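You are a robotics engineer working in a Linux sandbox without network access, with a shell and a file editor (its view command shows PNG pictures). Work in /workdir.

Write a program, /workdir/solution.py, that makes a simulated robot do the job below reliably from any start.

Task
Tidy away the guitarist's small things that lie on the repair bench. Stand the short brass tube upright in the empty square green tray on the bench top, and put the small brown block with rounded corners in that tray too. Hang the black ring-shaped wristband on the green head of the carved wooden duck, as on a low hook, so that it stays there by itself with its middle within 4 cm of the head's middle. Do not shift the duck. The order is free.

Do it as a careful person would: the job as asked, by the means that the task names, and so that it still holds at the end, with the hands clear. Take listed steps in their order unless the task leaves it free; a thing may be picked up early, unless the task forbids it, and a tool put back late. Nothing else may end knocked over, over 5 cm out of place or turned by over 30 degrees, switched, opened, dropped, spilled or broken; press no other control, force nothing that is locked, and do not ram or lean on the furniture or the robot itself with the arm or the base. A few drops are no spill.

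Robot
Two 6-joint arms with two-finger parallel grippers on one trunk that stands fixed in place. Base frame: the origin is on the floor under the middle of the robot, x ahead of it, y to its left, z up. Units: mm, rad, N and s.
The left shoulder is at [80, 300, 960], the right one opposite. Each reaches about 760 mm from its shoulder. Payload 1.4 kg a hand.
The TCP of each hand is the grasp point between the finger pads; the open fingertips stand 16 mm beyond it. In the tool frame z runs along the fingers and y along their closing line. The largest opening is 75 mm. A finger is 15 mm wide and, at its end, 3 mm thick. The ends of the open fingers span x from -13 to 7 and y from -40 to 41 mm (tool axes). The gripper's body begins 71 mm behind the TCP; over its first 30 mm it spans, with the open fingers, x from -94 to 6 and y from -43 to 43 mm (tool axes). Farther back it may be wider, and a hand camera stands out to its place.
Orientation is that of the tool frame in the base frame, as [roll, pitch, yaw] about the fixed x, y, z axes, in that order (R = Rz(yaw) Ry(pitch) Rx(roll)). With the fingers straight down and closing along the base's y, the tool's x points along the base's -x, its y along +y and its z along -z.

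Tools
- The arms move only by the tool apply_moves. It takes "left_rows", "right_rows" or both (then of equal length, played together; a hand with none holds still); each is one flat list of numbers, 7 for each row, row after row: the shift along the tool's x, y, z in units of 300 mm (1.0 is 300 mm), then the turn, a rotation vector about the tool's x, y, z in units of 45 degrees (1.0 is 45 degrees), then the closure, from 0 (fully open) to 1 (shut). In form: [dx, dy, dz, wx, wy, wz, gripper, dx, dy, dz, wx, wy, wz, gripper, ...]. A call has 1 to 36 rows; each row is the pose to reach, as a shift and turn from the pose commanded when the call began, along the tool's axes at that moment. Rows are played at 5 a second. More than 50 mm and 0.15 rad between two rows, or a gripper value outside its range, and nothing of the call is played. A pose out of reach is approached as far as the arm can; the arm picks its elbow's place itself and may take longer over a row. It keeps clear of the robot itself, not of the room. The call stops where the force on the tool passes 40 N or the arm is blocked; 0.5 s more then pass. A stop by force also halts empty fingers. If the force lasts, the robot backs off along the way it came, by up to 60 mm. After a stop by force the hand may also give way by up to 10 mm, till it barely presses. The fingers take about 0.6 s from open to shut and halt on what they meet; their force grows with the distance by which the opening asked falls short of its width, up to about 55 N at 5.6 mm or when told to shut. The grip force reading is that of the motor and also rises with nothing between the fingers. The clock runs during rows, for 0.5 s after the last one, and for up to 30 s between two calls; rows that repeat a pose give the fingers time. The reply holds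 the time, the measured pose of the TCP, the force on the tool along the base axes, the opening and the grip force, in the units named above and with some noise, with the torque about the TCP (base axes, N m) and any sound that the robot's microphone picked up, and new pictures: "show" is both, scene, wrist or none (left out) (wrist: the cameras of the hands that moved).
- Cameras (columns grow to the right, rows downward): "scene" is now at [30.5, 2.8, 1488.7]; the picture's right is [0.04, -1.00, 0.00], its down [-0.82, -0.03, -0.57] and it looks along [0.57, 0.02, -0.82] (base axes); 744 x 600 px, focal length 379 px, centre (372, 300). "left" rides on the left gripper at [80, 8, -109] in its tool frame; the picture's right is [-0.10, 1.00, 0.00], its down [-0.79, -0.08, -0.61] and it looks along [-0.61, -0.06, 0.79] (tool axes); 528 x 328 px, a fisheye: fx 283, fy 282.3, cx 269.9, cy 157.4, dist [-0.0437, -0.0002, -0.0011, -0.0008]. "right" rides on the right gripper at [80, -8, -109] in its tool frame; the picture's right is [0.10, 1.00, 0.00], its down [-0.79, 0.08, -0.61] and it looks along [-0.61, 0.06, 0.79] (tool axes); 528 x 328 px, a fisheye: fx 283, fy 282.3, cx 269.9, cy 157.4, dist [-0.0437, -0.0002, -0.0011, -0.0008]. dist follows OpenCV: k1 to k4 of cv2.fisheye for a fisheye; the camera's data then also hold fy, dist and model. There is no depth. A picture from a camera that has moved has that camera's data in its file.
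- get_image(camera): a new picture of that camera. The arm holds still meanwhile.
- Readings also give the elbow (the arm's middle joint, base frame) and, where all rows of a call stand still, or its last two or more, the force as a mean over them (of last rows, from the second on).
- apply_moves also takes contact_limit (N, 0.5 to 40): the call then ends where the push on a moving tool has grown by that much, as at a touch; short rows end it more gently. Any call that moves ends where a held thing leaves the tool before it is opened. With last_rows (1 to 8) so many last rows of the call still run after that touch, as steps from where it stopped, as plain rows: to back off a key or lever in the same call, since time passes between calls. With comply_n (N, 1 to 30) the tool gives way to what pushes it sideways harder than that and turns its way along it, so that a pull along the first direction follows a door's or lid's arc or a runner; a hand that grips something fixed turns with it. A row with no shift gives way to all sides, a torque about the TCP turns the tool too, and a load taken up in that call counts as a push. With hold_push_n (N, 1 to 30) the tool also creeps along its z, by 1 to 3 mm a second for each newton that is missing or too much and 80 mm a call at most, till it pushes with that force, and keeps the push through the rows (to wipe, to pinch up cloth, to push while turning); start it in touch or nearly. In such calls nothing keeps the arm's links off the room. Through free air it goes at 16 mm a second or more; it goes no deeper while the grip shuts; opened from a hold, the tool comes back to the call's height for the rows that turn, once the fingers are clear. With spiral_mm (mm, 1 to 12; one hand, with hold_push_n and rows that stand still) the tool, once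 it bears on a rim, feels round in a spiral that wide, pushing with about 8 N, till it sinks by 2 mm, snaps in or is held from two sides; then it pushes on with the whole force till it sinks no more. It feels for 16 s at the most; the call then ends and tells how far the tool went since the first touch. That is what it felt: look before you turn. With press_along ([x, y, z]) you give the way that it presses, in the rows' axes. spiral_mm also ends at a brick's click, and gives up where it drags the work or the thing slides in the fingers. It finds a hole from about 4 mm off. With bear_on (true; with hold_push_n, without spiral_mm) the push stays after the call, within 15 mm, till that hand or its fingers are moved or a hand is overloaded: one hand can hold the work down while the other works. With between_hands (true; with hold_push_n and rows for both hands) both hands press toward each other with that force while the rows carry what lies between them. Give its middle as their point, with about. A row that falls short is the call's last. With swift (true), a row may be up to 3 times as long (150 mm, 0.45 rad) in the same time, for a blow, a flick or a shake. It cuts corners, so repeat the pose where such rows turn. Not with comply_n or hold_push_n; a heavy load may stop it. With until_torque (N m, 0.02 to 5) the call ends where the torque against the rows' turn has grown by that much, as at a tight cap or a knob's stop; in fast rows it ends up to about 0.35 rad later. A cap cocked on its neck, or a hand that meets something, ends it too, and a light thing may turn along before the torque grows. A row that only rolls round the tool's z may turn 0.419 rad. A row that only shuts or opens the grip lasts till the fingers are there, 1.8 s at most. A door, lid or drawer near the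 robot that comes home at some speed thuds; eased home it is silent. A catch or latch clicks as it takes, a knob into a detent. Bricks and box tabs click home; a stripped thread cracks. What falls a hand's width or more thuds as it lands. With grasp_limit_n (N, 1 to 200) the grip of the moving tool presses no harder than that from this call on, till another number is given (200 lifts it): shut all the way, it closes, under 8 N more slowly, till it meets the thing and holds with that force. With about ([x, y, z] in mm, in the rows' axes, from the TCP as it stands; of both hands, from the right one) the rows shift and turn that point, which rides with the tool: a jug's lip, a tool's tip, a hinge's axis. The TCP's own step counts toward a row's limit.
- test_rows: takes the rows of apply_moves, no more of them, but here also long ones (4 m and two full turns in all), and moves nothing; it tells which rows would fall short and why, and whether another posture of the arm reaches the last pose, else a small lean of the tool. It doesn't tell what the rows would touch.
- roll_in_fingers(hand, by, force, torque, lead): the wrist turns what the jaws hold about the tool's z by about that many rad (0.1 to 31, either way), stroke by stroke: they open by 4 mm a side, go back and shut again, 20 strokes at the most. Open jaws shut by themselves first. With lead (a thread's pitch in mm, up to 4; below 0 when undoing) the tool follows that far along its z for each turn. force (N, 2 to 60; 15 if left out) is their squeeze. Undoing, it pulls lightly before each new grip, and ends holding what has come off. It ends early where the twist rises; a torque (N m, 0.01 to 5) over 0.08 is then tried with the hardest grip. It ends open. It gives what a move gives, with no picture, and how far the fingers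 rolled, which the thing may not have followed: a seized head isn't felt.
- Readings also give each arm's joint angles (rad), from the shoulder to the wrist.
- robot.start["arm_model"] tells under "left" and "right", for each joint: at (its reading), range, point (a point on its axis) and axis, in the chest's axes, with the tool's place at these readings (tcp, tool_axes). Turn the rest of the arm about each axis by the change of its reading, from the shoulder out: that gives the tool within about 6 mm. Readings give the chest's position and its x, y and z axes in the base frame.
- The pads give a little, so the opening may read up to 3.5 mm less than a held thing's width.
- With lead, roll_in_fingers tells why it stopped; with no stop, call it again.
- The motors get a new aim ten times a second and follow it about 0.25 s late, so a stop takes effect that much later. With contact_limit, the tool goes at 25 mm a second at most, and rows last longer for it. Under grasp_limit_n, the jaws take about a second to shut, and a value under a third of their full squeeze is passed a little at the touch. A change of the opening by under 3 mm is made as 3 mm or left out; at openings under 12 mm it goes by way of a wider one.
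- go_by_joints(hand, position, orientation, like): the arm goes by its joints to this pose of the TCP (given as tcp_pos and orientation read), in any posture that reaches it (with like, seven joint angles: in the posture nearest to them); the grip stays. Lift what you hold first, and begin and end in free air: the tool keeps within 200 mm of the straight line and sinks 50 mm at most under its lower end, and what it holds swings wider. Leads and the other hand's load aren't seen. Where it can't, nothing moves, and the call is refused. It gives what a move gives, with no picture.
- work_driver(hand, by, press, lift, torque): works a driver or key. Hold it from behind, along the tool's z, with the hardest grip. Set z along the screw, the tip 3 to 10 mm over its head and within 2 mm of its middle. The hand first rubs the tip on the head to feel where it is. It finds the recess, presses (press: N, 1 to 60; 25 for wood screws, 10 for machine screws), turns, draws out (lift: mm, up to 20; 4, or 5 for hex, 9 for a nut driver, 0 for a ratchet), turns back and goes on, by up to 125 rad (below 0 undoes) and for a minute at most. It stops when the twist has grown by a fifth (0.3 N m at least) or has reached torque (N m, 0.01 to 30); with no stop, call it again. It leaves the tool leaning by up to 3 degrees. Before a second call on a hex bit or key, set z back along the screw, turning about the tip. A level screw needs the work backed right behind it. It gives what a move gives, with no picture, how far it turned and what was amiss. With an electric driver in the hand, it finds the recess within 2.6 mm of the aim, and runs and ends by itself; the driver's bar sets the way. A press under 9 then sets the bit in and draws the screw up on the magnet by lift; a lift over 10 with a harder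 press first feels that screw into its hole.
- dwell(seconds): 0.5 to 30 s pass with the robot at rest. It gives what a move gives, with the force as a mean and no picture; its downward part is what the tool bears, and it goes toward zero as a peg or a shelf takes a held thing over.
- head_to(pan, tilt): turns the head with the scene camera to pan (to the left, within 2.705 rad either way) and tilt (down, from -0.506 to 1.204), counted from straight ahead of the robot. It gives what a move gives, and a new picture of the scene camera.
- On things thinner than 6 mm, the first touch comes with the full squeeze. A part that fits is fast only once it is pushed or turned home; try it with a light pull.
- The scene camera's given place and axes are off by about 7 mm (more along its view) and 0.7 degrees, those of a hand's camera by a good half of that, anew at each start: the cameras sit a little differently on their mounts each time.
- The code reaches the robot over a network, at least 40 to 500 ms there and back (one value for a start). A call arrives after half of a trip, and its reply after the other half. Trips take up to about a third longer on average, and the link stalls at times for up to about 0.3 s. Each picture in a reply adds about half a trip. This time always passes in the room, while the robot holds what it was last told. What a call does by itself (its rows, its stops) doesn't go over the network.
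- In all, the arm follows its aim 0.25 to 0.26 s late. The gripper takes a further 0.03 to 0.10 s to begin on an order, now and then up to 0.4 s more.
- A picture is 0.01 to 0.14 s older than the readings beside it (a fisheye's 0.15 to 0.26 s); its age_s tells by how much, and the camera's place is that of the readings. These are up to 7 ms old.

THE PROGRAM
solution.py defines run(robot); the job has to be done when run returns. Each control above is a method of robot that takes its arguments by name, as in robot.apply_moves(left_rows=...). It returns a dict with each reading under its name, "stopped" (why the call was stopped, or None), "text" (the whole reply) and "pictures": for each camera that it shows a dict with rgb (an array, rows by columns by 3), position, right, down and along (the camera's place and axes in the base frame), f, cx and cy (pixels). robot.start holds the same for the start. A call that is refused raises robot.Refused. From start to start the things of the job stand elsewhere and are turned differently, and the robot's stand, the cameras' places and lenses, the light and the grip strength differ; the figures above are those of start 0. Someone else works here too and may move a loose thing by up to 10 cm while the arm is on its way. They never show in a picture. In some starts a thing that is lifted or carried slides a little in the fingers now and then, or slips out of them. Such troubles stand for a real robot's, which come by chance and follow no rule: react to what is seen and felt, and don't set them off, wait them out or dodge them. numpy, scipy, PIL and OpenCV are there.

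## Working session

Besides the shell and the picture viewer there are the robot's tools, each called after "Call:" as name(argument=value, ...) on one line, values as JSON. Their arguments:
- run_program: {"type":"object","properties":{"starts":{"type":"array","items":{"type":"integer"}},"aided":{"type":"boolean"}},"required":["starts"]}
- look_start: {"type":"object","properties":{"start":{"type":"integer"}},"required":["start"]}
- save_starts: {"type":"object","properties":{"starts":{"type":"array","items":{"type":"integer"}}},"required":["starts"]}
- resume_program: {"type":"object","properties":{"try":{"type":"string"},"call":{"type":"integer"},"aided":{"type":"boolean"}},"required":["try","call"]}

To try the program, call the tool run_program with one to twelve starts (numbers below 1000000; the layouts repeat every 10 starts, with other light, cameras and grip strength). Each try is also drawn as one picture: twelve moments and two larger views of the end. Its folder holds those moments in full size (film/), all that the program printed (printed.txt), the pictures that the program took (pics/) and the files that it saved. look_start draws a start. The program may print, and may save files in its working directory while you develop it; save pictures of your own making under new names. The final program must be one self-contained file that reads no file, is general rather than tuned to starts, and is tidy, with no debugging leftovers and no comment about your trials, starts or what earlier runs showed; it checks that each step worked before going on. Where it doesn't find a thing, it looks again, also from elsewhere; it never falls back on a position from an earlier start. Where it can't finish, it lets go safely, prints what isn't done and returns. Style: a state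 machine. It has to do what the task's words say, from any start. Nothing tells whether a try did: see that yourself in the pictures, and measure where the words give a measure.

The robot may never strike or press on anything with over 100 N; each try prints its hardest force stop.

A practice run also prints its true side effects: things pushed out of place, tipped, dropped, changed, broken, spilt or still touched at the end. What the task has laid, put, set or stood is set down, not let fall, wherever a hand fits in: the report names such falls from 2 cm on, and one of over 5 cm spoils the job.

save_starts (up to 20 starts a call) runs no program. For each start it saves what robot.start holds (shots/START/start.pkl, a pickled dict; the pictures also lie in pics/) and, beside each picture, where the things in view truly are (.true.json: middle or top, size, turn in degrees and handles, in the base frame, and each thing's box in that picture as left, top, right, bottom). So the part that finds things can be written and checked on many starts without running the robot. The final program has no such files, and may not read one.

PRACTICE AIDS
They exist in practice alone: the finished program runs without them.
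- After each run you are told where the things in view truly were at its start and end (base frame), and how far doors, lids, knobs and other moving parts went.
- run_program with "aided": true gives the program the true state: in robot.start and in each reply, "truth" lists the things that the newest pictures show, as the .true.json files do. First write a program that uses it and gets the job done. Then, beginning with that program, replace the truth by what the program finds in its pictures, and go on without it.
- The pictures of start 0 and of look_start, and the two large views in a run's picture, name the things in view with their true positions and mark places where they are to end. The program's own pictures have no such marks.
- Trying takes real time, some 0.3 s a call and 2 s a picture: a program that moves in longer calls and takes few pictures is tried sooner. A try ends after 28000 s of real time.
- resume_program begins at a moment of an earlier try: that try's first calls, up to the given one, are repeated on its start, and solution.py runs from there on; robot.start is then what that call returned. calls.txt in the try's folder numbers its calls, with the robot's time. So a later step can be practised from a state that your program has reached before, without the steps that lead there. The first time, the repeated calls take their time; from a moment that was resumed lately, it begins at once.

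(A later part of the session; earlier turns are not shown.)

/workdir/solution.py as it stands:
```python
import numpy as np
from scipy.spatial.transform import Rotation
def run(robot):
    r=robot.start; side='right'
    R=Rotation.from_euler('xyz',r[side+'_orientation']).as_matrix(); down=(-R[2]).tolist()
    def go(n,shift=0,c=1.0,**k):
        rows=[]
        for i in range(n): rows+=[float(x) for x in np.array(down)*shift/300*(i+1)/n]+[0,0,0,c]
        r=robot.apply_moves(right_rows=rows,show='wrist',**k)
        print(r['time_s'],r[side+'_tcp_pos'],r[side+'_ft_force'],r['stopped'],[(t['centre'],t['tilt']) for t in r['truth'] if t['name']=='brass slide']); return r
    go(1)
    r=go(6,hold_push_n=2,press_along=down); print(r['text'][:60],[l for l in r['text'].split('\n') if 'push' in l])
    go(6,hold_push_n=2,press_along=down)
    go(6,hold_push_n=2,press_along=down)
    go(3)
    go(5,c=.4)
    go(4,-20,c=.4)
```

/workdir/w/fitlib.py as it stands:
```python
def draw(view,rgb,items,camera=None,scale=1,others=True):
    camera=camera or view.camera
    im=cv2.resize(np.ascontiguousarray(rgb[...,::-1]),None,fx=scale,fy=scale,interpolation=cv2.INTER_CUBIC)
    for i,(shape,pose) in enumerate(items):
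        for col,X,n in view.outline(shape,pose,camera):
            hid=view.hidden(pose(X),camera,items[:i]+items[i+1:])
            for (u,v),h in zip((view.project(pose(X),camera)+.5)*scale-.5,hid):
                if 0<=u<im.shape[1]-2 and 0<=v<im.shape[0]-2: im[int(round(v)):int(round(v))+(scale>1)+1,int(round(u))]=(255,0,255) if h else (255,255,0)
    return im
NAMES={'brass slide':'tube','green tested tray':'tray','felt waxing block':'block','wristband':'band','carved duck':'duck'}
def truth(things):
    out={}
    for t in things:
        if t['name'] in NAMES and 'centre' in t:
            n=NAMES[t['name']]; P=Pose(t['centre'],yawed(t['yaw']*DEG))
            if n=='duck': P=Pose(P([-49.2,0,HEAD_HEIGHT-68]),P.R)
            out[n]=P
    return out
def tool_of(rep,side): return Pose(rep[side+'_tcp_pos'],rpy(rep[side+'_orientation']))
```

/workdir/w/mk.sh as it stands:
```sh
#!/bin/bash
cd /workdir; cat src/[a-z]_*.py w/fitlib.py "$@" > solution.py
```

```bash
cd /workdir && for d in runs/011* runs/012*; do grep -B3 "plan band.*duck" $d/log.txt | grep -E "grip|plan" | tail -2 | cut -c1-190; done; w/mk.sh w/log.py; python3 -c "
import ast;ast.parse(open('solution.py').read())"; cp -r src w/src_v2
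```

```text
  242     grip [  1.7 -30.8   9.9] d [-0.2  0.  -0.2] [ 0.2 -0.4 -0.2]  w5.4 at [521.6 151.9 962.2] tilt17 ([513.0, 153.0, 960.0], 18)
  242   plan band left duck risk 0.62 open 13 at [519.2 183.7 973. ] lean 26 head -1 4.4s err [ 0.2 -1.1 -0. ]
  230   plan band left duck risk 0.62 open 13 at [515.8 190.8 974.5] lean 25 head -1 6.5s err [-1.7  1.3  0.8]
  238   plan band left duck risk 0.62 open 13 at [515.8 190.8 974.5] lean 25 head -1 0.0s  
  157     grip [  1.6 -31.   10. ] d [ 0.   0.1 -0.1] [-0. -0.  0.]  q0.00/0.0 w5.3 at [518.  191.  961.2] tilt20 ([513.0, 202.0, 960.0], 20)
  157   plan band left duck risk 0.54 open 13 at [512.9 223.2 972.2] lean 25 head -1 0.7s err [ 3.5 -1.4 -1.2]
  409   plan band left duck risk 0.46 open 13 at [462.2 211.8 970.2] lean 18 head 3 1.8s err [  1.5 -12.2  -0.7]
  415   plan band left duck risk 0.46 open 13 at [462.2 211.8 970.2] lean 18 head 3 0.2s  
  200   plan band left duck risk 0.45 open 13 at [457.9 236.7 972.4] lean 16 head -1 13.7s err [-2.7  3.  -2.1]
  206   plan band left duck risk 0.45 open 13 at [457.9 236.7 972.4] lean 16 head -1 0.3s  
  163   plan band left duck risk 0.52 open 13 at [505.1 285.6 971.4] lean 22 head -1 0.7s err [ 0.5 -4.4  0.5]
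  169   plan band left duck risk 0.52 open 13 at [505.1 285.6 971.4] lean 22 head -1 0.3s  
  476     grip [  1.7 -31.   12.1] d [ 0.   0.1 -0.1] [-0.1  0.2 -0.3]  q0.00/0.0 w2.5 at [505.  212.3 960.5] tilt18 ([512.0, 204.0, 960.0], 18)
  476   plan band left duck risk 0.59 open 13 at [505.3 244.2 973.8] lean 24 head 0 3.2s err [-2.3 -0.6 -1. ]
```

Call:
run_program(starts=[31,33], aided=true)

```text
start 31: the program ran to its end; ended at 413 s after 270 calls; force stops 0; side effects: none; picture: runs/014_start31/film.png
truly, at the start (base frame, mm): brass slide middle [516.0, -38.0, 880.0], turned -106.0 degrees; green tested tray top [620.0, -220.0, 853.0], turned 0.0 degrees; felt waxing block middle [625.0, -93.0, 865.0], turned -22.0 degrees; wristband middle [580.0, 10.0, 857.0], turned 0.0 degrees; carved duck middle [563.0, 200.0, 918.0], turned 0.0 degrees; green tested tray middle [620.0, -220.0, 875.0], turned 0.0 degrees; red instrument lead plug middle [710.0, 348.0, 857.0], turned 0.0 degrees; fuzz pedal foot button middle [748.0, -300.0, 897.0], slid to -0.0 (shut 0.0, open 3.0); rechargeable battery middle [734.0, -186.0, 859.0], turned 99.0 degrees; red instrument lead far plug middle [750.0, 338.0, 857.0], turned 0.0 degrees; red instrument lead middle [730.0, 174.0, 854.0]; guitar lead far plug middle [555.0, 628.0, 857.0], turned -1.0 degrees; rechargeable battery middle [734.0, -138.0, 859.0], turned 94.0 degrees; fuzz pedal middle [790.0, -300.0, 870.0], turned -90.0 degrees; blue instrument lead plug middle [785.0, 348.0, 857.0], turned 0.0 degrees; nine volt battery middle [734.0, -90.0, 859.0], turned 89.0 degrees
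truly, at the end (base frame, mm): brass slide middle [652.0, -215.0, 884.0], turned -151.0 degrees; green tested tray top [622.0, -217.0, 853.0], turned 0.0 degrees; felt waxing block middle [607.0, -218.0, 869.0], turned 84.0 degrees; wristband middle [509.0, 197.0, 954.0], turned 16.0 degrees; carved duck middle [561.0, 200.0, 918.0], turned 0.0 degrees; guitar lead far plug middle [555.0, 628.0, 857.0], turned -1.0 degrees; green tested tray middle [622.0, -217.0, 875.0], turned 0.0 degrees
truly, parts that move: fuzz pedal foot button slides from 0 (shut) to 3 (open) mm: -0 at the start, -0 to -0 on the way, -0 at the end; battery tester test button slides from 0 (shut) to 3 (open) mm: -0 at the start, -0 to -0 on the way, -0 at the end; fuzz pedal fuzz knob turns from 0 (shut) to 270 (open) degrees: 135 at the start, 135 to 135 on the way, 135 at the end; fuzz pedal level knob turns from 0 (shut) to 270 (open) degrees: 135 at the start, 135 to 135 on the way, 135 at the end
lift: the band is not where it was
approach: the hand's camera does not show the block
approach: the band is not where it was
carry: the tube is not where it was
carry: the right hand does not get to its place
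carry: the right hand does not get to its place
Done.

start 33: the program ran to its end; ended at 200 s after 131 calls; force stops 0; side effects: none; picture: runs/014_start33/film.png
truly, at the start (base frame, mm): brass slide middle [645.0, -65.0, 880.0], turned -163.0 degrees; green tested tray top [620.0, -170.0, 853.0], turned 0.0 degrees; felt waxing block middle [447.0, -112.0, 865.0], turned -3.0 degrees; wristband middle [580.0, 60.0, 857.0], turned 0.0 degrees; carved duck middle [563.0, 250.0, 918.0], turned 0.0 degrees; green tested tray middle [620.0, -170.0, 875.0], turned 0.0 degrees; fuzz pedal foot button middle [748.0, -250.0, 897.0], slid to -0.0 (shut 0.0, open 3.0); rechargeable battery middle [734.0, -136.0, 859.0], turned 99.0 degrees; fuzz pedal middle [790.0, -250.0, 870.0], turned -90.0 degrees; rechargeable battery middle [734.0, -88.0, 859.0], turned 94.0 degrees; fuzz pedal level knob middle [802.0, -276.0, 899.0], turned to 135.0 degrees (shut 0.0, open 270.0); fuzz pedal fuzz knob middle [802.0, -224.0, 899.0], turned to 135.0 degrees (shut 0.0, open 270.0); red instrument lead plug middle [710.0, 398.0, 857.0], turned 0.0 degrees; nine volt battery middle [734.0, -40.0, 859.0], turned 89.0 degrees; red instrument lead middle [730.0, 224.0, 854.0]; label roll middle [760.0, -540.0, 868.0], turned 0.0 degrees
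truly, at the end (base frame, mm): brass slide middle [591.0, -171.0, 884.0], turned -160.0 degrees; felt waxing block middle [638.0, -170.0, 869.0], turned -1.0 degrees; wristband middle [511.0, 249.0, 953.0], turned 3.0 degrees; carved duck middle [563.0, 250.0, 918.0], turned 0.0 degrees; green tested tray middle [620.0, -170.0, 875.0], turned 0.0 degrees; red instrument lead plug middle [710.0, 398.0, 857.0], turned 0.0 degrees
truly, parts that move: fuzz pedal foot button slides from 0 (shut) to 3 (open) mm: -0 at the start, -0 to -0 on the way, -0 at the end; fuzz pedal level knob turns from 0 (shut) to 270 (open) degrees: 135 at the start, 135 to 135 on the way, 135 at the end; fuzz pedal fuzz knob turns from 0 (shut) to 270 (open) degrees: 135 at the start, 135 to 135 on the way, 135 at the end; battery tester test button slides from 0 (shut) to 3 (open) mm: -0 at the start, -0 to -0 on the way, -0 at the end
Done.
```

```bash
cd /workdir && cut -c1-200 runs/014_start31/log.txt
```

```text
    0 SURVEY c0
   10     search tray 0.91/1.0 [ 637.  -227.1  875. ] up[0. 0. 1.]
   10     search duck 0.68/1.0 [531.1 200.9 965.3] up[0. 0. 1.]
   10     search band 0.54/1.0 [597.6   7.1 857. ] up[0. 0. 1.]
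   10     search block 0.86/1.0 [644.5 -98.4 865. ] up[0. 0. 1.]
   10     search tube 0.45/1.0 [530.9 -41.6 880. ] up[0. 0. 1.]
   10   scene#0 c6  tray:0.92/1.0 duck:0.69/1.0 band:0.56/1.0 block:0.86/1.0 tube:0.70/1.0  2.5s
   10 CHOOSE c6
   10   plan tube right tube risk 0.08 open 55 at [530.1 -41.4 892. ] lean 48 head 44 2.5s  
   10 APPROACH c6
   22   look#1 c10 d[ 1.  -0.4  0.9] 0.2 tray:0.90/1.0 duck:0.64/1.0 band:0.88/0.8 block:0.90/1.0 tube:0.81/1.0  0.3s
   22   overlook right 25 True slack [-11.2  -7.5  -5.3] [ 0.9 -2.4 -1. ] mount [  78.7   -4.4 -107. ]
   22 CHOOSE c10
   22   plan tube right tube risk 0.08 open 55 at [531.5 -41.1 892. ] lean 48 head 44 2.6s  
   22 APPROACH c10
   29   look#2 c13 d[ 0.4  0.3 -1. ] 0.6 duck:0.72/1.0  tube@[531.5 -41.1 880. ] e[15.5 -3.1  0. ] 0.1s
   29   watch#3 c13  duck:0.70/1.0 band:0.56/1.0 tube:0.70/1.0  0.1s
   32   look#4 c15 d[ 0.7  0.4 -1.1] 0.6 tray:0.87/0.3 duck:0.63/0.9 band:0.84/0.5 block:0.60/1.0 tube:0.79/0.8  tube@[531.2 -41.  880. ] e[15.2 -3.   0. ] 0.1s
   32   watch#5 c15  duck:0.70/1.0 band:0.58/0.8 tube:0.66/0.2  0.1s
   40   look#6 c23 d[-0.5 -0.5  0.1] 0.4 tray:0.62/0.3 duck:0.62/0.7 band:0.83/0.4 block:0.59/1.0 tube:0.64/1.0  tube@[529.6 -41.7 880. ] e[13.6 -3.7  0. ] 0.1s
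   40   watch#7 c23  duck:0.72/1.0 band:0.50/0.4  0.1s
   43   look#8 c25 d[-0.2 -0.   0.3] 0.1 tray:0.61/0.3 duck:0.62/0.8 band:0.82/0.4 block:0.64/1.0 tube:0.58/1.0  tube@[529.3 -41.5 880. ] e[13.3 -3.5  0. ] 0.1s
   43   watch#9 c25  duck:0.71/1.0 band:0.51/0.4  0.1s
   47   look#10 c29 d[ 0.9  0.1 -0.9] 0.2 tray:0.62/0.3 duck:0.55/0.4 band:0.00/0.3 block:0.62/1.0 tube:0.73/1.0  tube@[529.1 -43.2 880. ] e[13.1 -5.2  0. ] 0.1s
   47   watch#11 c29  duck:0.72/1.0 band:0.00/0.3  0.1s
   47 GRASP c29
   50 LIFT c30
   53     grip [ 7.7 -0.3  4.6] d[ 0.3 -0.3 -0.5] [-0.6  0.6 -0.3] q0.63/0.7 w22.6 at [528.3 -42.5 914.8] tilt0 ([515.0, -38.0, 914.0], 1)
   53     gone band 0.00/0.5
   53   look#12 c33 d[-0.1 -0.2 -0. ] 0.1 tray:0.62/0.3 duck:0.57/1.0 block:0.58/1.0 LOST band 0.1s
   53   watch#13 c33  duck:0.72/1.0 LOST band 0.0s
   53   TROUBLE Trouble('the band is not where it was')
   53 RECOVER c33
   55 SURVEY c34
   56     search tray 0.05/1.0 [772. 462. 875.] up[0. 0. 1.]
   56     search band 0.58/1.0 [655.2  81.9 857. ] up[0. 0. 1.]
   56     search block 0.42/0.3 [729.1 216.9 875. ] up[-1.  0.  0.]
   56   scene#14 c35  duck:0.72/1.0 band:0.59/1.0  2.9s
   56 CARRY c35
   65     grip [ 7.6 -0.1  4.8] d[-0.1  0.2  0.2] [-0.1  0.6 -0.2] q0.67/0.6 w22.6 at [ 651.6 -224.1  959.1] tilt1 ([640.0, -213.0, 960.0], 1)
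   65   look#15 c39 d[ 2.7  3.7 -1.2] 1.2 tray:0.88/0.4 band:0.86/0.4 block:0.91/0.6  tray@[ 636.8 -225.6  875. ] e[16.8 -5.6  0. ] 0.1s
   65   watch#16 c39  tray:0.87/0.6 duck:0.70/1.0 band:0.57/1.0 block:0.86/1.0  0.1s
   74     grip [ 7.6 -0.1  4.8] SAME q0.59/0.3 w22.6 at [ 652.9 -225.9  893. ] tilt1 ([639.0, -222.0, 893.0], 0)
   74   look#17 c47 d[ 0.5 -0.4 -2. ] 0.1 tray:0.73/0.5  tray@[ 634.1 -223.5  875. ] e[14.1 -3.5  0. ] 0.1s
   74   watch#18 c47  tray:0.85/0.4 duck:0.71/1.0 band:0.57/1.0 block:0.86/1.0  0.1s
   77     grip [ 7.6 -0.1  4.8] SAME q0.57/0.3 w22.6 at [ 650.4 -222.7  895.3] tilt0 ([636.0, -219.0, 897.0], 1)
   77   look#19 c50 d[ 0.5 -0.2  0.3] 0.2 tray:0.75/0.5 band:0.65/0.2  tray@[ 634.6 -223.9  875. ] e[14.6 -3.9  0. ] 0.1s
   77   watch#20 c50  tray:0.85/0.4 duck:0.70/1.0 band:0.57/1.0 block:0.86/1.0  0.1s
   81   plan tube right tray risk 0.24 open 43 at [ 653.3 -225.4  891.8] lean 48 head 7 1.0s err [-0.5  2.  -0.7]
   81 RELEASE c53
   86   look#21 c57 d[-0.8  0.7  1.7] 0.4 tray:0.89/0.4 band:0.86/0.5 block:0.91/0.6 tube:0.77/0.6  tube@[ 651.9 -223.2  883. ] e[14.9 -5.2 -1. ] 0.1s
   86   watch#22 c57  tray:0.87/0.6 duck:0.71/1.0 band:0.57/1.0 block:0.86/1.0 tube:0.70/0.8  0.1s
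   86 CHOOSE c57
   86   plan band left band risk 0.45 open 34 at [636.2  53.8 867.2] lean 44 head -20 1.7s  
   86 APPROACH c57
   99   look#23 c62 d[ 0.1 -0.3 -0.2] 0.0 tray:0.90/0.6 duck:0.57/1.0 band:0.90/1.0 block:0.73/1.0 tube:0.42/0.2  0.3s
   99   overlook left 25 True slack [-13.3   0.8  -1.5] [-1.4 -4.1 -0.6] mount [  78.5    8.7 -107.5]
   99 CHOOSE c62
   99   plan band left band risk 0.46 open 34 at [636.2  53.5 867.2] lean 44 head -20 1.6s  
   99 APPROACH c62
  106   look#24 c65 d[ 0.8 -5.3 -0.1] 1.0 tray:0.86/0.7 tube:0.68/0.7  band@[652.7  82.1 857. ] e[15.7 -1.9  0. ] 0.1s
  106   watch#25 c65  tray:0.92/1.0 duck:0.52/0.4 band:0.62/0.9 block:0.86/1.0 tube:0.76/1.0  0.1s
  110   look#26 c68 d[ 0.1 -0.5  1.9] 0.5 tray:0.88/0.8 band:0.88/1.0 block:0.78/1.0 tube:0.60/0.4  band@[653.8  81.8 857. ] e[16.8 -2.2  0. ] 0.1s
  110   watch#27 c68  tray:0.93/1.0 block:0.86/1.0 tube:0.76/1.0  0.1s
  114   look#28 c71 d[ 0.2 -0.6 -0.4] 0.2 tray:0.83/0.6 band:0.87/1.0 block:0.79/1.0 tube:0.45/0.3  band@[654.5  81.4 857. ] e[17.5 -2.6  0. ] 0.1s
  114   watch#29 c71  tray:0.93/1.0 block:0.86/1.0 tube:0.76/1.0  0.1s
  120   look#30 c77 d[ 0.3 -0.5 -0.4] 0.2 tray:0.76/0.6 band:0.87/0.9 block:0.64/1.0 tube:0.40/0.2  band@[654.2  80.9 857. ] e[17.2 -3.1  0. ] 0.1s
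  120   watch#31 c77  tray:0.93/1.0 block:0.86/1.0 tube:0.76/1.0  0.1s
  120 GRASP c77
  123 LIFT c78
  126     grip [ 1.2 31.5 11.4] d[-1.4 -1.   1.8] [-0.7 -0.3  0.6] q0.79/0.8 w5.3 at [656.   80.4 887.5] tilt1 ([637.0, 84.0, 887.0], 1)
  126   look#32 c81 d[-0.1  0.6  0.6] 0.3 tray:0.84/0.5 block:0.80/1.0 tube:0.46/0.3  0.1s
  126   watch#33 c81  tray:0.93/1.0 block:0.86/1.0 tube:0.76/1.0  0.0s
  126 CARRY c81
  133     grip [ 1.2 31.5 11.3] d[ 0.  -0.  -0.1] [-0.3  0.   0. ] q0.76/0.8 w5.3 at [ 539.7  197.7 1008. ] tilt17 ([520.0, 196.0, 1009.0], 17)
  133   look#34 c86 d[-1.9  1.2  1.4] 1.3 tray:0.88/0.8 duck:0.70/0.5 block:0.77/1.0 tube:0.67/0.7  duck@[529.7 200.1 965.3] e[15.9  0.1  0. ] 0.1s
  133   watch#35 c86  tray:0.92/1.0 duck:0.63/0.4 block:0.86/1.0 tube:0.76/1.0  0.1s
  138     grip [ 1.1 31.4 11.5] d[-0.2 -0.1  0.2] [-0.2 -0.2 -0.2] q0.64/0.8 w5.3 at [538.1 197.9 993.1] tilt16 ([521.0, 199.0, 993.0], 16)
  138   look#36 c91 d[0.6 0.4 0.2] 0.3 tray:0.87/0.7 duck:0.55/0.5 block:0.79/1.0 tube:0.57/0.7  duck@[529.3 199.6 965.3] e[15.5 -0.4  0. ] 0.1s
  138   watch#37 c91  tray:0.92/1.0 block:0.86/1.0 tube:0.76/1.0  0.1s
  142     grip [ 1.6 31.1 10.7] d[ 0.5 -0.3 -0.8] [-0.1  0.3 -0.2] q0.66/0.7 w5.3 at [532.9 197.1 976.6] tilt16 ([516.0, 198.0, 975.0], 16)
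  142   look#38 c95 d[ 0.5  0.1 -1.5] 0.2 tray:0.84/0.6 duck:0.39/0.7 block:0.78/1.0 tube:0.52/0.7  duck@[527.9 198.8 965.3] e[14.1 -1.2  0. ] 0.1s
  142   watch#39 c95  tray:0.93/1.0 block:0.86/1.0 tube:0.76/1.0  0.1s
  147   plan band left duck risk 0.61 open 13 at [522.6 165.4 974.3] lean 28 head -0 1.0s err [ 1.  -0.1 -1.1]
  147 RELEASE c99
  151   look#40 c103 d[-0.3 -0.7  1.4] 0.3 tray:0.89/0.7 duck:0.73/0.5 block:0.77/1.0 tube:0.59/0.8 band:0.67/0.7  band@[526.  196.6 955.1] e[17.  -0.4  1.1] 0.1s
  151   watch#41 c103  tray:0.92/1.0 block:0.86/1.0 tube:0.76/1.0  0.1s
  151 CHOOSE c103
  151   plan block right block risk 0.21 open 65 at [638.4 -95.8 866.7] lean 48 head -22 0.9s  
  151 APPROACH c103
  165   look#42 c109 d[0.5 3.2 2.3] 2.3 tray:0.86/0.4 tube:0.72/0.6  block@[639.3 -96.1 865. ] e[14.3 -3.1  0. ] 0.1s
  165   watch#43 c109  duck:0.69/0.8 block:0.83/0.7 band:0.72/0.7  0.1s
  170   look#44 c113 d[-1.5  3.3 -2.3] 0.4 tray:0.84/0.9 block:0.69/1.0 tube:0.50/0.5  block@[638.4 -97.2 865. ] e[13.4 -4.2  0. ] 0.1s
  170   watch#45 c113  duck:0.69/0.8 band:0.71/0.7  0.1s
  179   look#46 c121 d[-0.1 -0.6 -1.3] 0.2 tray:0.67/0.8 block:0.74/1.0 tube:0.49/0.3  block@[640.5 -97.5 865. ] e[15.5 -4.5  0. ] 0.1s
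  179   watch#47 c121  duck:0.68/0.8 band:0.71/0.7  0.1s
  184   look#48 c125 d[0.5 0.3 1. ] 0.3 tray:0.63/0.5 block:0.74/1.0  block@[638.8 -98.4 865. ] e[13.8 -5.4  0. ] 0.1s
  184   watch#49 c125  duck:0.69/0.8 band:0.71/0.7  0.1s
  184 GRASP c125
  187 LIFT c126
  191     grip [1.1 0.  0.1] SAME q0.50/1.0 w34.6 at [639.5 -96.3 893. ] tilt0 ([624.0, -92.0, 892.0], 2)
  191   look#50 c130 d[-0.8 -0.1 -0.7] 0.4 tray:0.66/0.8 tube:0.54/0.3  0.1s
  191   watch#51 c130  duck:0.69/0.8 band:0.72/0.7  0.1s
  191 CARRY c130
  197     grip [1.1 0.  0.1] SAME q0.63/1.0 w34.6 at [ 478.1 -327.8  964.6] tilt6 ([467.0, -331.0, 968.0], 7)
  197   look#52 c133 d[ 2.7 -3.1  2.7] 2.2 tray:0.73/0.9 tube:0.32/0.6  0.1s
  197   watch#53 c133  tray:0.92/1.0 duck:0.68/0.8 tube:0.76/1.0 band:0.71/0.7  0.1s
  199     grip [1.1 0.  0.1] SAME q0.61/1.0 w34.6 at [ 481.  -329.7  929.6] tilt1 ([467.0, -326.0, 931.0], 2)
  199   look#54 c135 d[-0.1  0.2 -0.2] 0.5 tray:0.71/0.8 tube:0.40/0.4  0.1s
  199   watch#55 c135  tray:0.91/1.0 duck:0.68/0.8 tube:0.76/1.0 band:0.71/0.7  0.1s
  203     grip [1.1 0.  0.1] SAME q0.65/1.0 w34.6 at [ 478.4 -330.9  877.7] tilt0 ([465.0, -327.0, 879.0], 1)
  203   look#56 c138 d[ 2.1  1.7 -1. ] 0.4 tray:0.80/0.7  0.1s
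  203   watch#57 c138  tray:0.92/1.0 duck:0.67/0.8 tube:0.76/1.0 band:0.70/0.7  0.1s
  206   plan block right None risk 0.16 open 51 at [ 479.6 -330.   865.9] lean 48 head -4 1.4s err [ 0.1  0.1 -1.4]
  206 RELEASE c140
  211   look#58 c144 d[-2.3 -1.5  1.9] 0.3 tray:0.74/0.9 tube:0.40/0.5 block:0.94/0.7  block@[ 475.8 -329.7  865. ] e[12.8 -1.7  0. ] 0.1s
  211   watch#59 c144  tray:0.92/1.0 duck:0.68/0.8 tube:0.76/1.0 band:0.71/0.7 block:0.81/0.6  0.1s
  211 CHOOSE c144
  211   plan block right block risk 0.33 open 75 at [ 475.9 -328.4  868.2] lean 32 head -94 4.4s  
  211 APPROACH c144
  224   look#60 c148 d[0. 0. 0.] 0.0   block@[ 475.8 -329.7  865. ] e[12.8 -1.7  0. ] 0.1s
  224   watch#61 c148  tray:0.92/0.8 duck:0.67/0.8 tube:0.72/0.3 band:0.72/0.7 block:0.88/1.0  0.1s
  226   look#62 c150 d[4.3 6.2 1.5] 4.7 tray:0.40/0.3 tube:0.43/0.2 block:0.24/1.0  block@[ 475.8 -329.7  865. ] e[12.8 -1.7  0. ] 0.1s
  226   watch#63 c150  tray:0.91/0.7 duck:0.67/0.8 tube:0.71/0.8 band:0.72/0.7 block:0.68/0.4  0.1s
  226   TROUBLE Trouble("the hand's camera does not show the block")
  226 RECOVER c150
  228 SURVEY c151
  236     search block 0.88/1.0 [ 472.3 -332.8  865. ] up[0. 0. 1.]
  236   scene#64 c155  tray:0.92/1.0 duck:0.67/0.8 tube:0.76/1.0 band:0.70/0.6 block:0.88/1.0  0.7s
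  236 CHOOSE c155
  236   plan block right block risk 0.42 open 75 at [ 471.9 -333.9  868.2] lean 32 head 85 4.4s  
  236 APPROACH c155
  248     gone duck 0.01/0.5
  248     gone band 0.17/0.7
  248   look#65 c158 d[-8.9 -4.7  5. ] 5.7 tray:0.90/1.0 tube:0.84/0.9 block:0.38/0.6 LOST band,duck block@[ 467.2 -350.5  865. ] e[  4.2 -22.5   0. ] 0.2s
  248   watch#66 c158  tray:0.92/1.0 tube:0.77/1.0 block:0.88/1.0 LOST band,duck 0.0s
  248   TROUBLE Trouble('the band is not where it was')
  248 RECOVER c158
  250 SURVEY c159
  256     search duck 0.59/1.0 [523.5 197.  965.3] up[0. 0. 1.]
  256     search band 0.70/0.7 [522.1 194.6 953.8] up[-0.5  0.1  0.9]
  256   scene#67 c162  tray:0.91/1.0 duck:0.68/0.8 tube:0.76/1.0 band:0.71/0.6 block:0.88/1.0  1.4s
  256 CHOOSE c162
  256   plan block right block risk 0.08 open 65 at [ 469.5 -336.5  868.6] lean 24 head -5 4.1s  
  256 APPROACH c162
  268   look#68 c165 d[-1.8 -1.1 -2.8] 4.7 tray:0.87/1.0 tube:0.77/0.9  block@[ 470.6 -336.6  865. ] e[ 7.6 -8.6  0. ] 0.1s
  268   watch#69 c165  tray:0.91/1.0 duck:0.66/0.8 tube:0.76/1.0 band:0.72/0.7 block:0.89/1.0  0.1s
  270   look#70 c167 d[ 0.  -1.4 -4.1] 0.7 tray:0.78/0.8 block:0.78/1.0  block@[ 470.1 -330.1  865. ] e[ 7.1 -2.1  0. ] 0.1s
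  270   watch#71 c167  tray:0.92/1.0 duck:0.67/0.8 tube:0.76/1.0 band:0.72/0.7 block:0.79/0.5  0.1s
  278   look#72 c174 d[ 0.3  0.4 -1.2] 0.2 tray:0.70/0.6 block:0.80/1.0  block@[ 470.2 -330.7  865. ] e[ 7.2 -2.7  0. ] 0.1s
  278   watch#73 c174  tray:0.92/1.0 duck:0.65/0.8 tube:0.76/1.0 band:0.71/0.6  0.1s
  283   look#74 c178 d[0.5 0.1 0.3] 0.3 tray:0.59/0.4 block:0.86/1.0  block@[ 468.1 -330.4  865. ] e[ 5.1 -2.4  0. ] 0.1s
  283   watch#75 c178  tray:0.91/1.0 duck:0.67/0.8 tube:0.76/1.0 band:0.71/0.6  0.1s
  283 GRASP c178
  286 LIFT c179
  289     grip [3.1 0.  2.4] SAME q0.69/0.8 w34.6 at [ 468.  -329.9  896.7] tilt0 ([463.0, -328.0, 896.0], 0)
  289   look#76 c182 d[-0.7  0.  -0.1] 0.2 tray:0.84/0.5  0.1s
  289   watch#77 c182  tray:0.92/1.0 duck:0.67/0.8 tube:0.76/1.0 band:0.71/0.6  0.1s
  289 CARRY c182
  293     grip [3.1 0.  2.4] SAME q0.63/0.8 w34.6 at [ 476.8 -278.3  928.6] tilt1 ([472.0, -278.0, 929.0], 1)
  293   look#78 c185 d[ 0.9 -0.8  0.1] 0.5 tray:0.87/0.5 tube:0.46/0.2  0.1s
  293   watch#79 c185  tray:0.88/0.7 duck:0.67/0.8 tube:0.76/1.0 band:0.71/0.7  0.1s
  297     grip [3.1 0.  2.4] SAME q0.64/0.8 w34.6 at [ 478.5 -274.6  876.3] tilt0 ([473.0, -272.0, 876.0], 0)
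  297   look#80 c188 d[ 0.3  0.1 -0.2] 0.2 tray:0.75/0.2  0.1s
  297   watch#81 c188  tray:0.87/0.7 duck:0.68/0.8 tube:0.76/1.0 band:0.71/0.7  0.1s
  305   plan block right None risk 0.14 open 51 at [ 480.8 -274.9  868.5] lean 24 head 3 1.0s err [ 1.5 -0.8  0.1]
  305 RELEASE c195
  310   look#82 c199 d[ 0.   0.9 -0.3] 0.2 tray:0.88/0.7 tube:0.74/0.5 block:0.66/1.0  block@[ 483.3 -275.2  865. ] e[ 8.3 -3.2  0. ] 0.1s
  310   watch#83 c199  tray:0.87/0.7 duck:0.66/0.8 tube:0.77/1.0 band:0.71/0.7 block:0.80/0.5  0.1s
  310 CHOOSE c199
  310   plan block right block risk 0.32 open 75 at [ 483.3 -273.8  868.2] lean 32 head -86 3.9s  
  310 APPROACH c199
  322   look#84 c203 d[3.8 3.3 2.4] 4.0 tray:0.85/0.3 block:0.85/0.4  block@[ 481.7 -277.   865. ] e[ 6.7 -5.   0. ] 0.1s
  322   watch#85 c203  tray:0.91/0.5 duck:0.67/0.8 tube:0.72/0.3 band:0.72/0.7 block:0.83/1.0  0.1s
  325   look#86 c205 d[-0.8  1.  -0.3] 1.2 tray:0.83/0.6 tube:0.83/1.0 block:0.76/1.0  block@[ 483.1 -274.9  865. ] e[ 8.1 -2.9  0. ] 0.1s
  325   watch#87 c205  tray:0.76/0.2 duck:0.68/0.8 band:0.72/0.7 block:0.71/0.3  0.1s
  334   look#88 c213 d[-0.1 -1.3  0.2] 0.5 tray:0.74/0.5 block:0.76/1.0  block@[ 482.8 -275.4  865. ] e[ 7.8 -3.4  0. ] 0.1s
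  334   watch#89 c213  tray:0.84/0.3 duck:0.66/0.8 tube:0.66/0.2 band:0.72/0.6  0.1s
  338   look#90 c216 d[ 0.2 -0.1  0.1] 0.2 tray:0.71/0.5 block:0.75/1.0  block@[ 482.6 -274.1  865. ] e[ 7.6 -2.1  0. ] 0.1s
  338   watch#91 c216  tray:0.82/0.3 duck:0.69/0.8 band:0.70/0.6  0.1s
  338 GRASP c216
  341 LIFT c217
  344     grip [1.4 0.  1.7] SAME q0.52/0.8 w49.6 at [ 482.7 -273.4  895.4] tilt0 ([475.0, -272.0, 895.0], 0)
  344   look#92 c220 d[-0.2 -0.8 -0. ] 0.2 tray:0.75/0.5 tube:0.45/0.2  0.1s
  344   watch#93 c220  tray:0.82/0.3 duck:0.66/0.8 tube:0.71/0.2 band:0.70/0.6  0.1s
  344 CARRY c220
  350     grip [1.4 0.  1.7] SAME q0.53/0.8 w49.6 at [ 611.2 -228.   985.9] tilt6 ([608.0, -232.0, 991.0], 9)
  350     gone tube 0.12/0.8
  350   look#94 c223 d[ 0.2 -7.1 -0.9] 4.4 tray:0.90/0.5 LOST tube tray@[ 630.9 -227.4  875. ] e[10.9 -7.4  0. ] 0.1s
  350   watch#95 c223  tray:0.89/0.7 duck:0.68/0.8 band:0.71/0.6 LOST tube 0.0s
  350   TROUBLE Trouble('the tube is not where it was')
  350 RECOVER c223
  352 SURVEY c224
  353     search tube 0.73/0.8 [ 648.5 -226.4  883. ] up[0. 0. 1.]
  353   scene#96 c225  tray:0.89/0.7 duck:0.68/0.8 tube:0.73/0.8 band:0.68/0.6  0.8s
  353 CARRY c225
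  357     grip [1.4 0.  1.7] SAME q0.49/0.8 w49.6 at [ 615.4 -231.2  979.7] tilt5 ([611.0, -224.0, 979.0], 5)
  357   look#97 c227 d[ 1.5 -0.1 -0.4] 0.3 tray:0.87/0.5 tube:0.79/0.9  tray@[ 630.9 -227.7  875. ] e[10.9 -7.7  0. ] 0.1s
  357   watch#98 c227  tray:0.87/0.6 duck:0.67/0.8 tube:0.74/0.4 band:0.68/0.6  0.1s
  359     grip [1.4 0.  1.7] SAME q0.52/0.8 w49.6 at [ 615.5 -226.   940.5] tilt1 ([608.0, -219.0, 938.0], 1)
  359   look#99 c229 d[ 0.2  0.2 -2.2] 0.4 tray:0.86/0.4 tube:0.80/0.4  tray@[ 630.4 -228.   875. ] e[10.4 -8.   0. ] 0.1s
  359   watch#100 c229  tray:0.83/0.4 duck:0.68/0.8 band:0.67/0.6  0.1s
  363   TROUBLE Trouble('the right hand does not get to its place')
  363 RECOVER c231
  364 SURVEY c232
  365     search tube 0.00/0.0 
  365   scene#101 c233  tray:0.84/0.4 duck:0.67/0.8 band:0.67/0.5  0.8s
  365 CARRY c233
  368   TROUBLE Trouble('the right hand does not get to its place')
  368 RECOVER c234
  369 SURVEY c235
  370     search tube 0.00/0.0 
  370   scene#102 c236  tray:0.86/0.4 duck:0.67/0.8 band:0.63/0.5  0.8s
  370 CARRY c236
  376     grip [1.4 0.  1.7] SAME q0.38/0.8 w49.6 at [ 611.9 -225.4  992.4] tilt7 ([604.0, -217.0, 995.0], 7)
  376   look#103 c240 d[-6.4  0.7  2.7] 0.6 tray:0.82/0.4 tube:0.80/0.9  tray@[ 622.4 -228.7  875. ] e[ 1.4 -8.7  0. ] 0.1s
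  376   watch#104 c240  tray:0.88/0.6 duck:0.67/0.8 tube:0.74/0.3 band:0.62/0.5  0.1s
  378     grip [1.4 0.  1.7] SAME q0.63/0.8 w49.6 at [ 603.7 -227.2  945.2] tilt1 ([603.0, -218.0, 945.0], 1)
  378   look#105 c242 d[-0.5  0.3 -1.2] 0.5 tray:0.86/0.4 tube:0.77/0.4  tray@[ 623.4 -229.2  875. ] e[ 2.4 -9.2  0. ] 0.1s
  378   watch#106 c242  tray:0.84/0.4 duck:0.67/0.8 band:0.62/0.5  0.1s
  387     grip [1.4 0.  1.7] SAME q0.45/0.3 w49.6 at [ 606.8 -228.6  879.1] tilt0 ([607.0, -221.0, 877.0], 4)
  387   look#107 c250 d[-0.  -0.2 -1.3] 0.3 tray:0.72/0.8 tube:0.30/0.3  tray@[ 621.1 -228.5  875. ] e[ 0.1 -8.5  0. ] 0.1s
  387   watch#108 c250  tray:0.83/0.4 duck:0.67/0.8 band:0.63/0.5  0.1s
  395     grip [1.4 0.  1.7] SAME q0.42/0.3 w49.6 at [ 603.7 -227.4  880.5] tilt0 ([604.0, -221.0, 881.0], 4)
  395   look#109 c258 d[-0.  -0.4  0.2] 0.2 tray:0.74/0.8 tube:0.28/0.4  tray@[ 620.8 -227.4  875. ] e[-0.2 -7.4  0. ] 0.1s
  395   watch#110 c258  tray:0.83/0.4 duck:0.67/0.8 band:0.63/0.5  0.1s
  400   plan block right tray risk 1.06 open 70 at [ 612.  -227.1  870.2] lean 32 head -7 1.3s err [-6.   0.2  1.8]
  400 RELEASE c263
  406   look#111 c267 d[-1.6 -0.7  0.2] 0.2 tray:0.89/0.5 tube:0.77/0.8 block:0.71/0.7  block@[ 606.9 -227.   868. ] e[-0.1 -9.  -1. ] 0.1s
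  406   watch#112 c267  tray:0.86/0.4 duck:0.67/0.8 band:0.62/0.5 block:0.31/0.2  0.1s
  406 CHOOSE c267
  406 SURVEY c267
  413     search block 0.68/0.7 [ 615.6 -226.7  868. ] up[0. 0. 1.]
  413   scene#113 c270  tray:0.91/1.0 duck:0.68/0.8 tube:0.66/0.9 band:0.63/0.5 block:0.67/0.7  2.9s
  413 CHOOSE c270
  413 END effort 87 {'block': True, 'tube': True, 'band': True} [('tray', [622.0, -217.0, 875.0], 0), ('duck', [561.0, 200.0, 918.0], 0), ('band', [509.0, 197.0, 954.0], 31), ('block', [607.0, -218.0,
```

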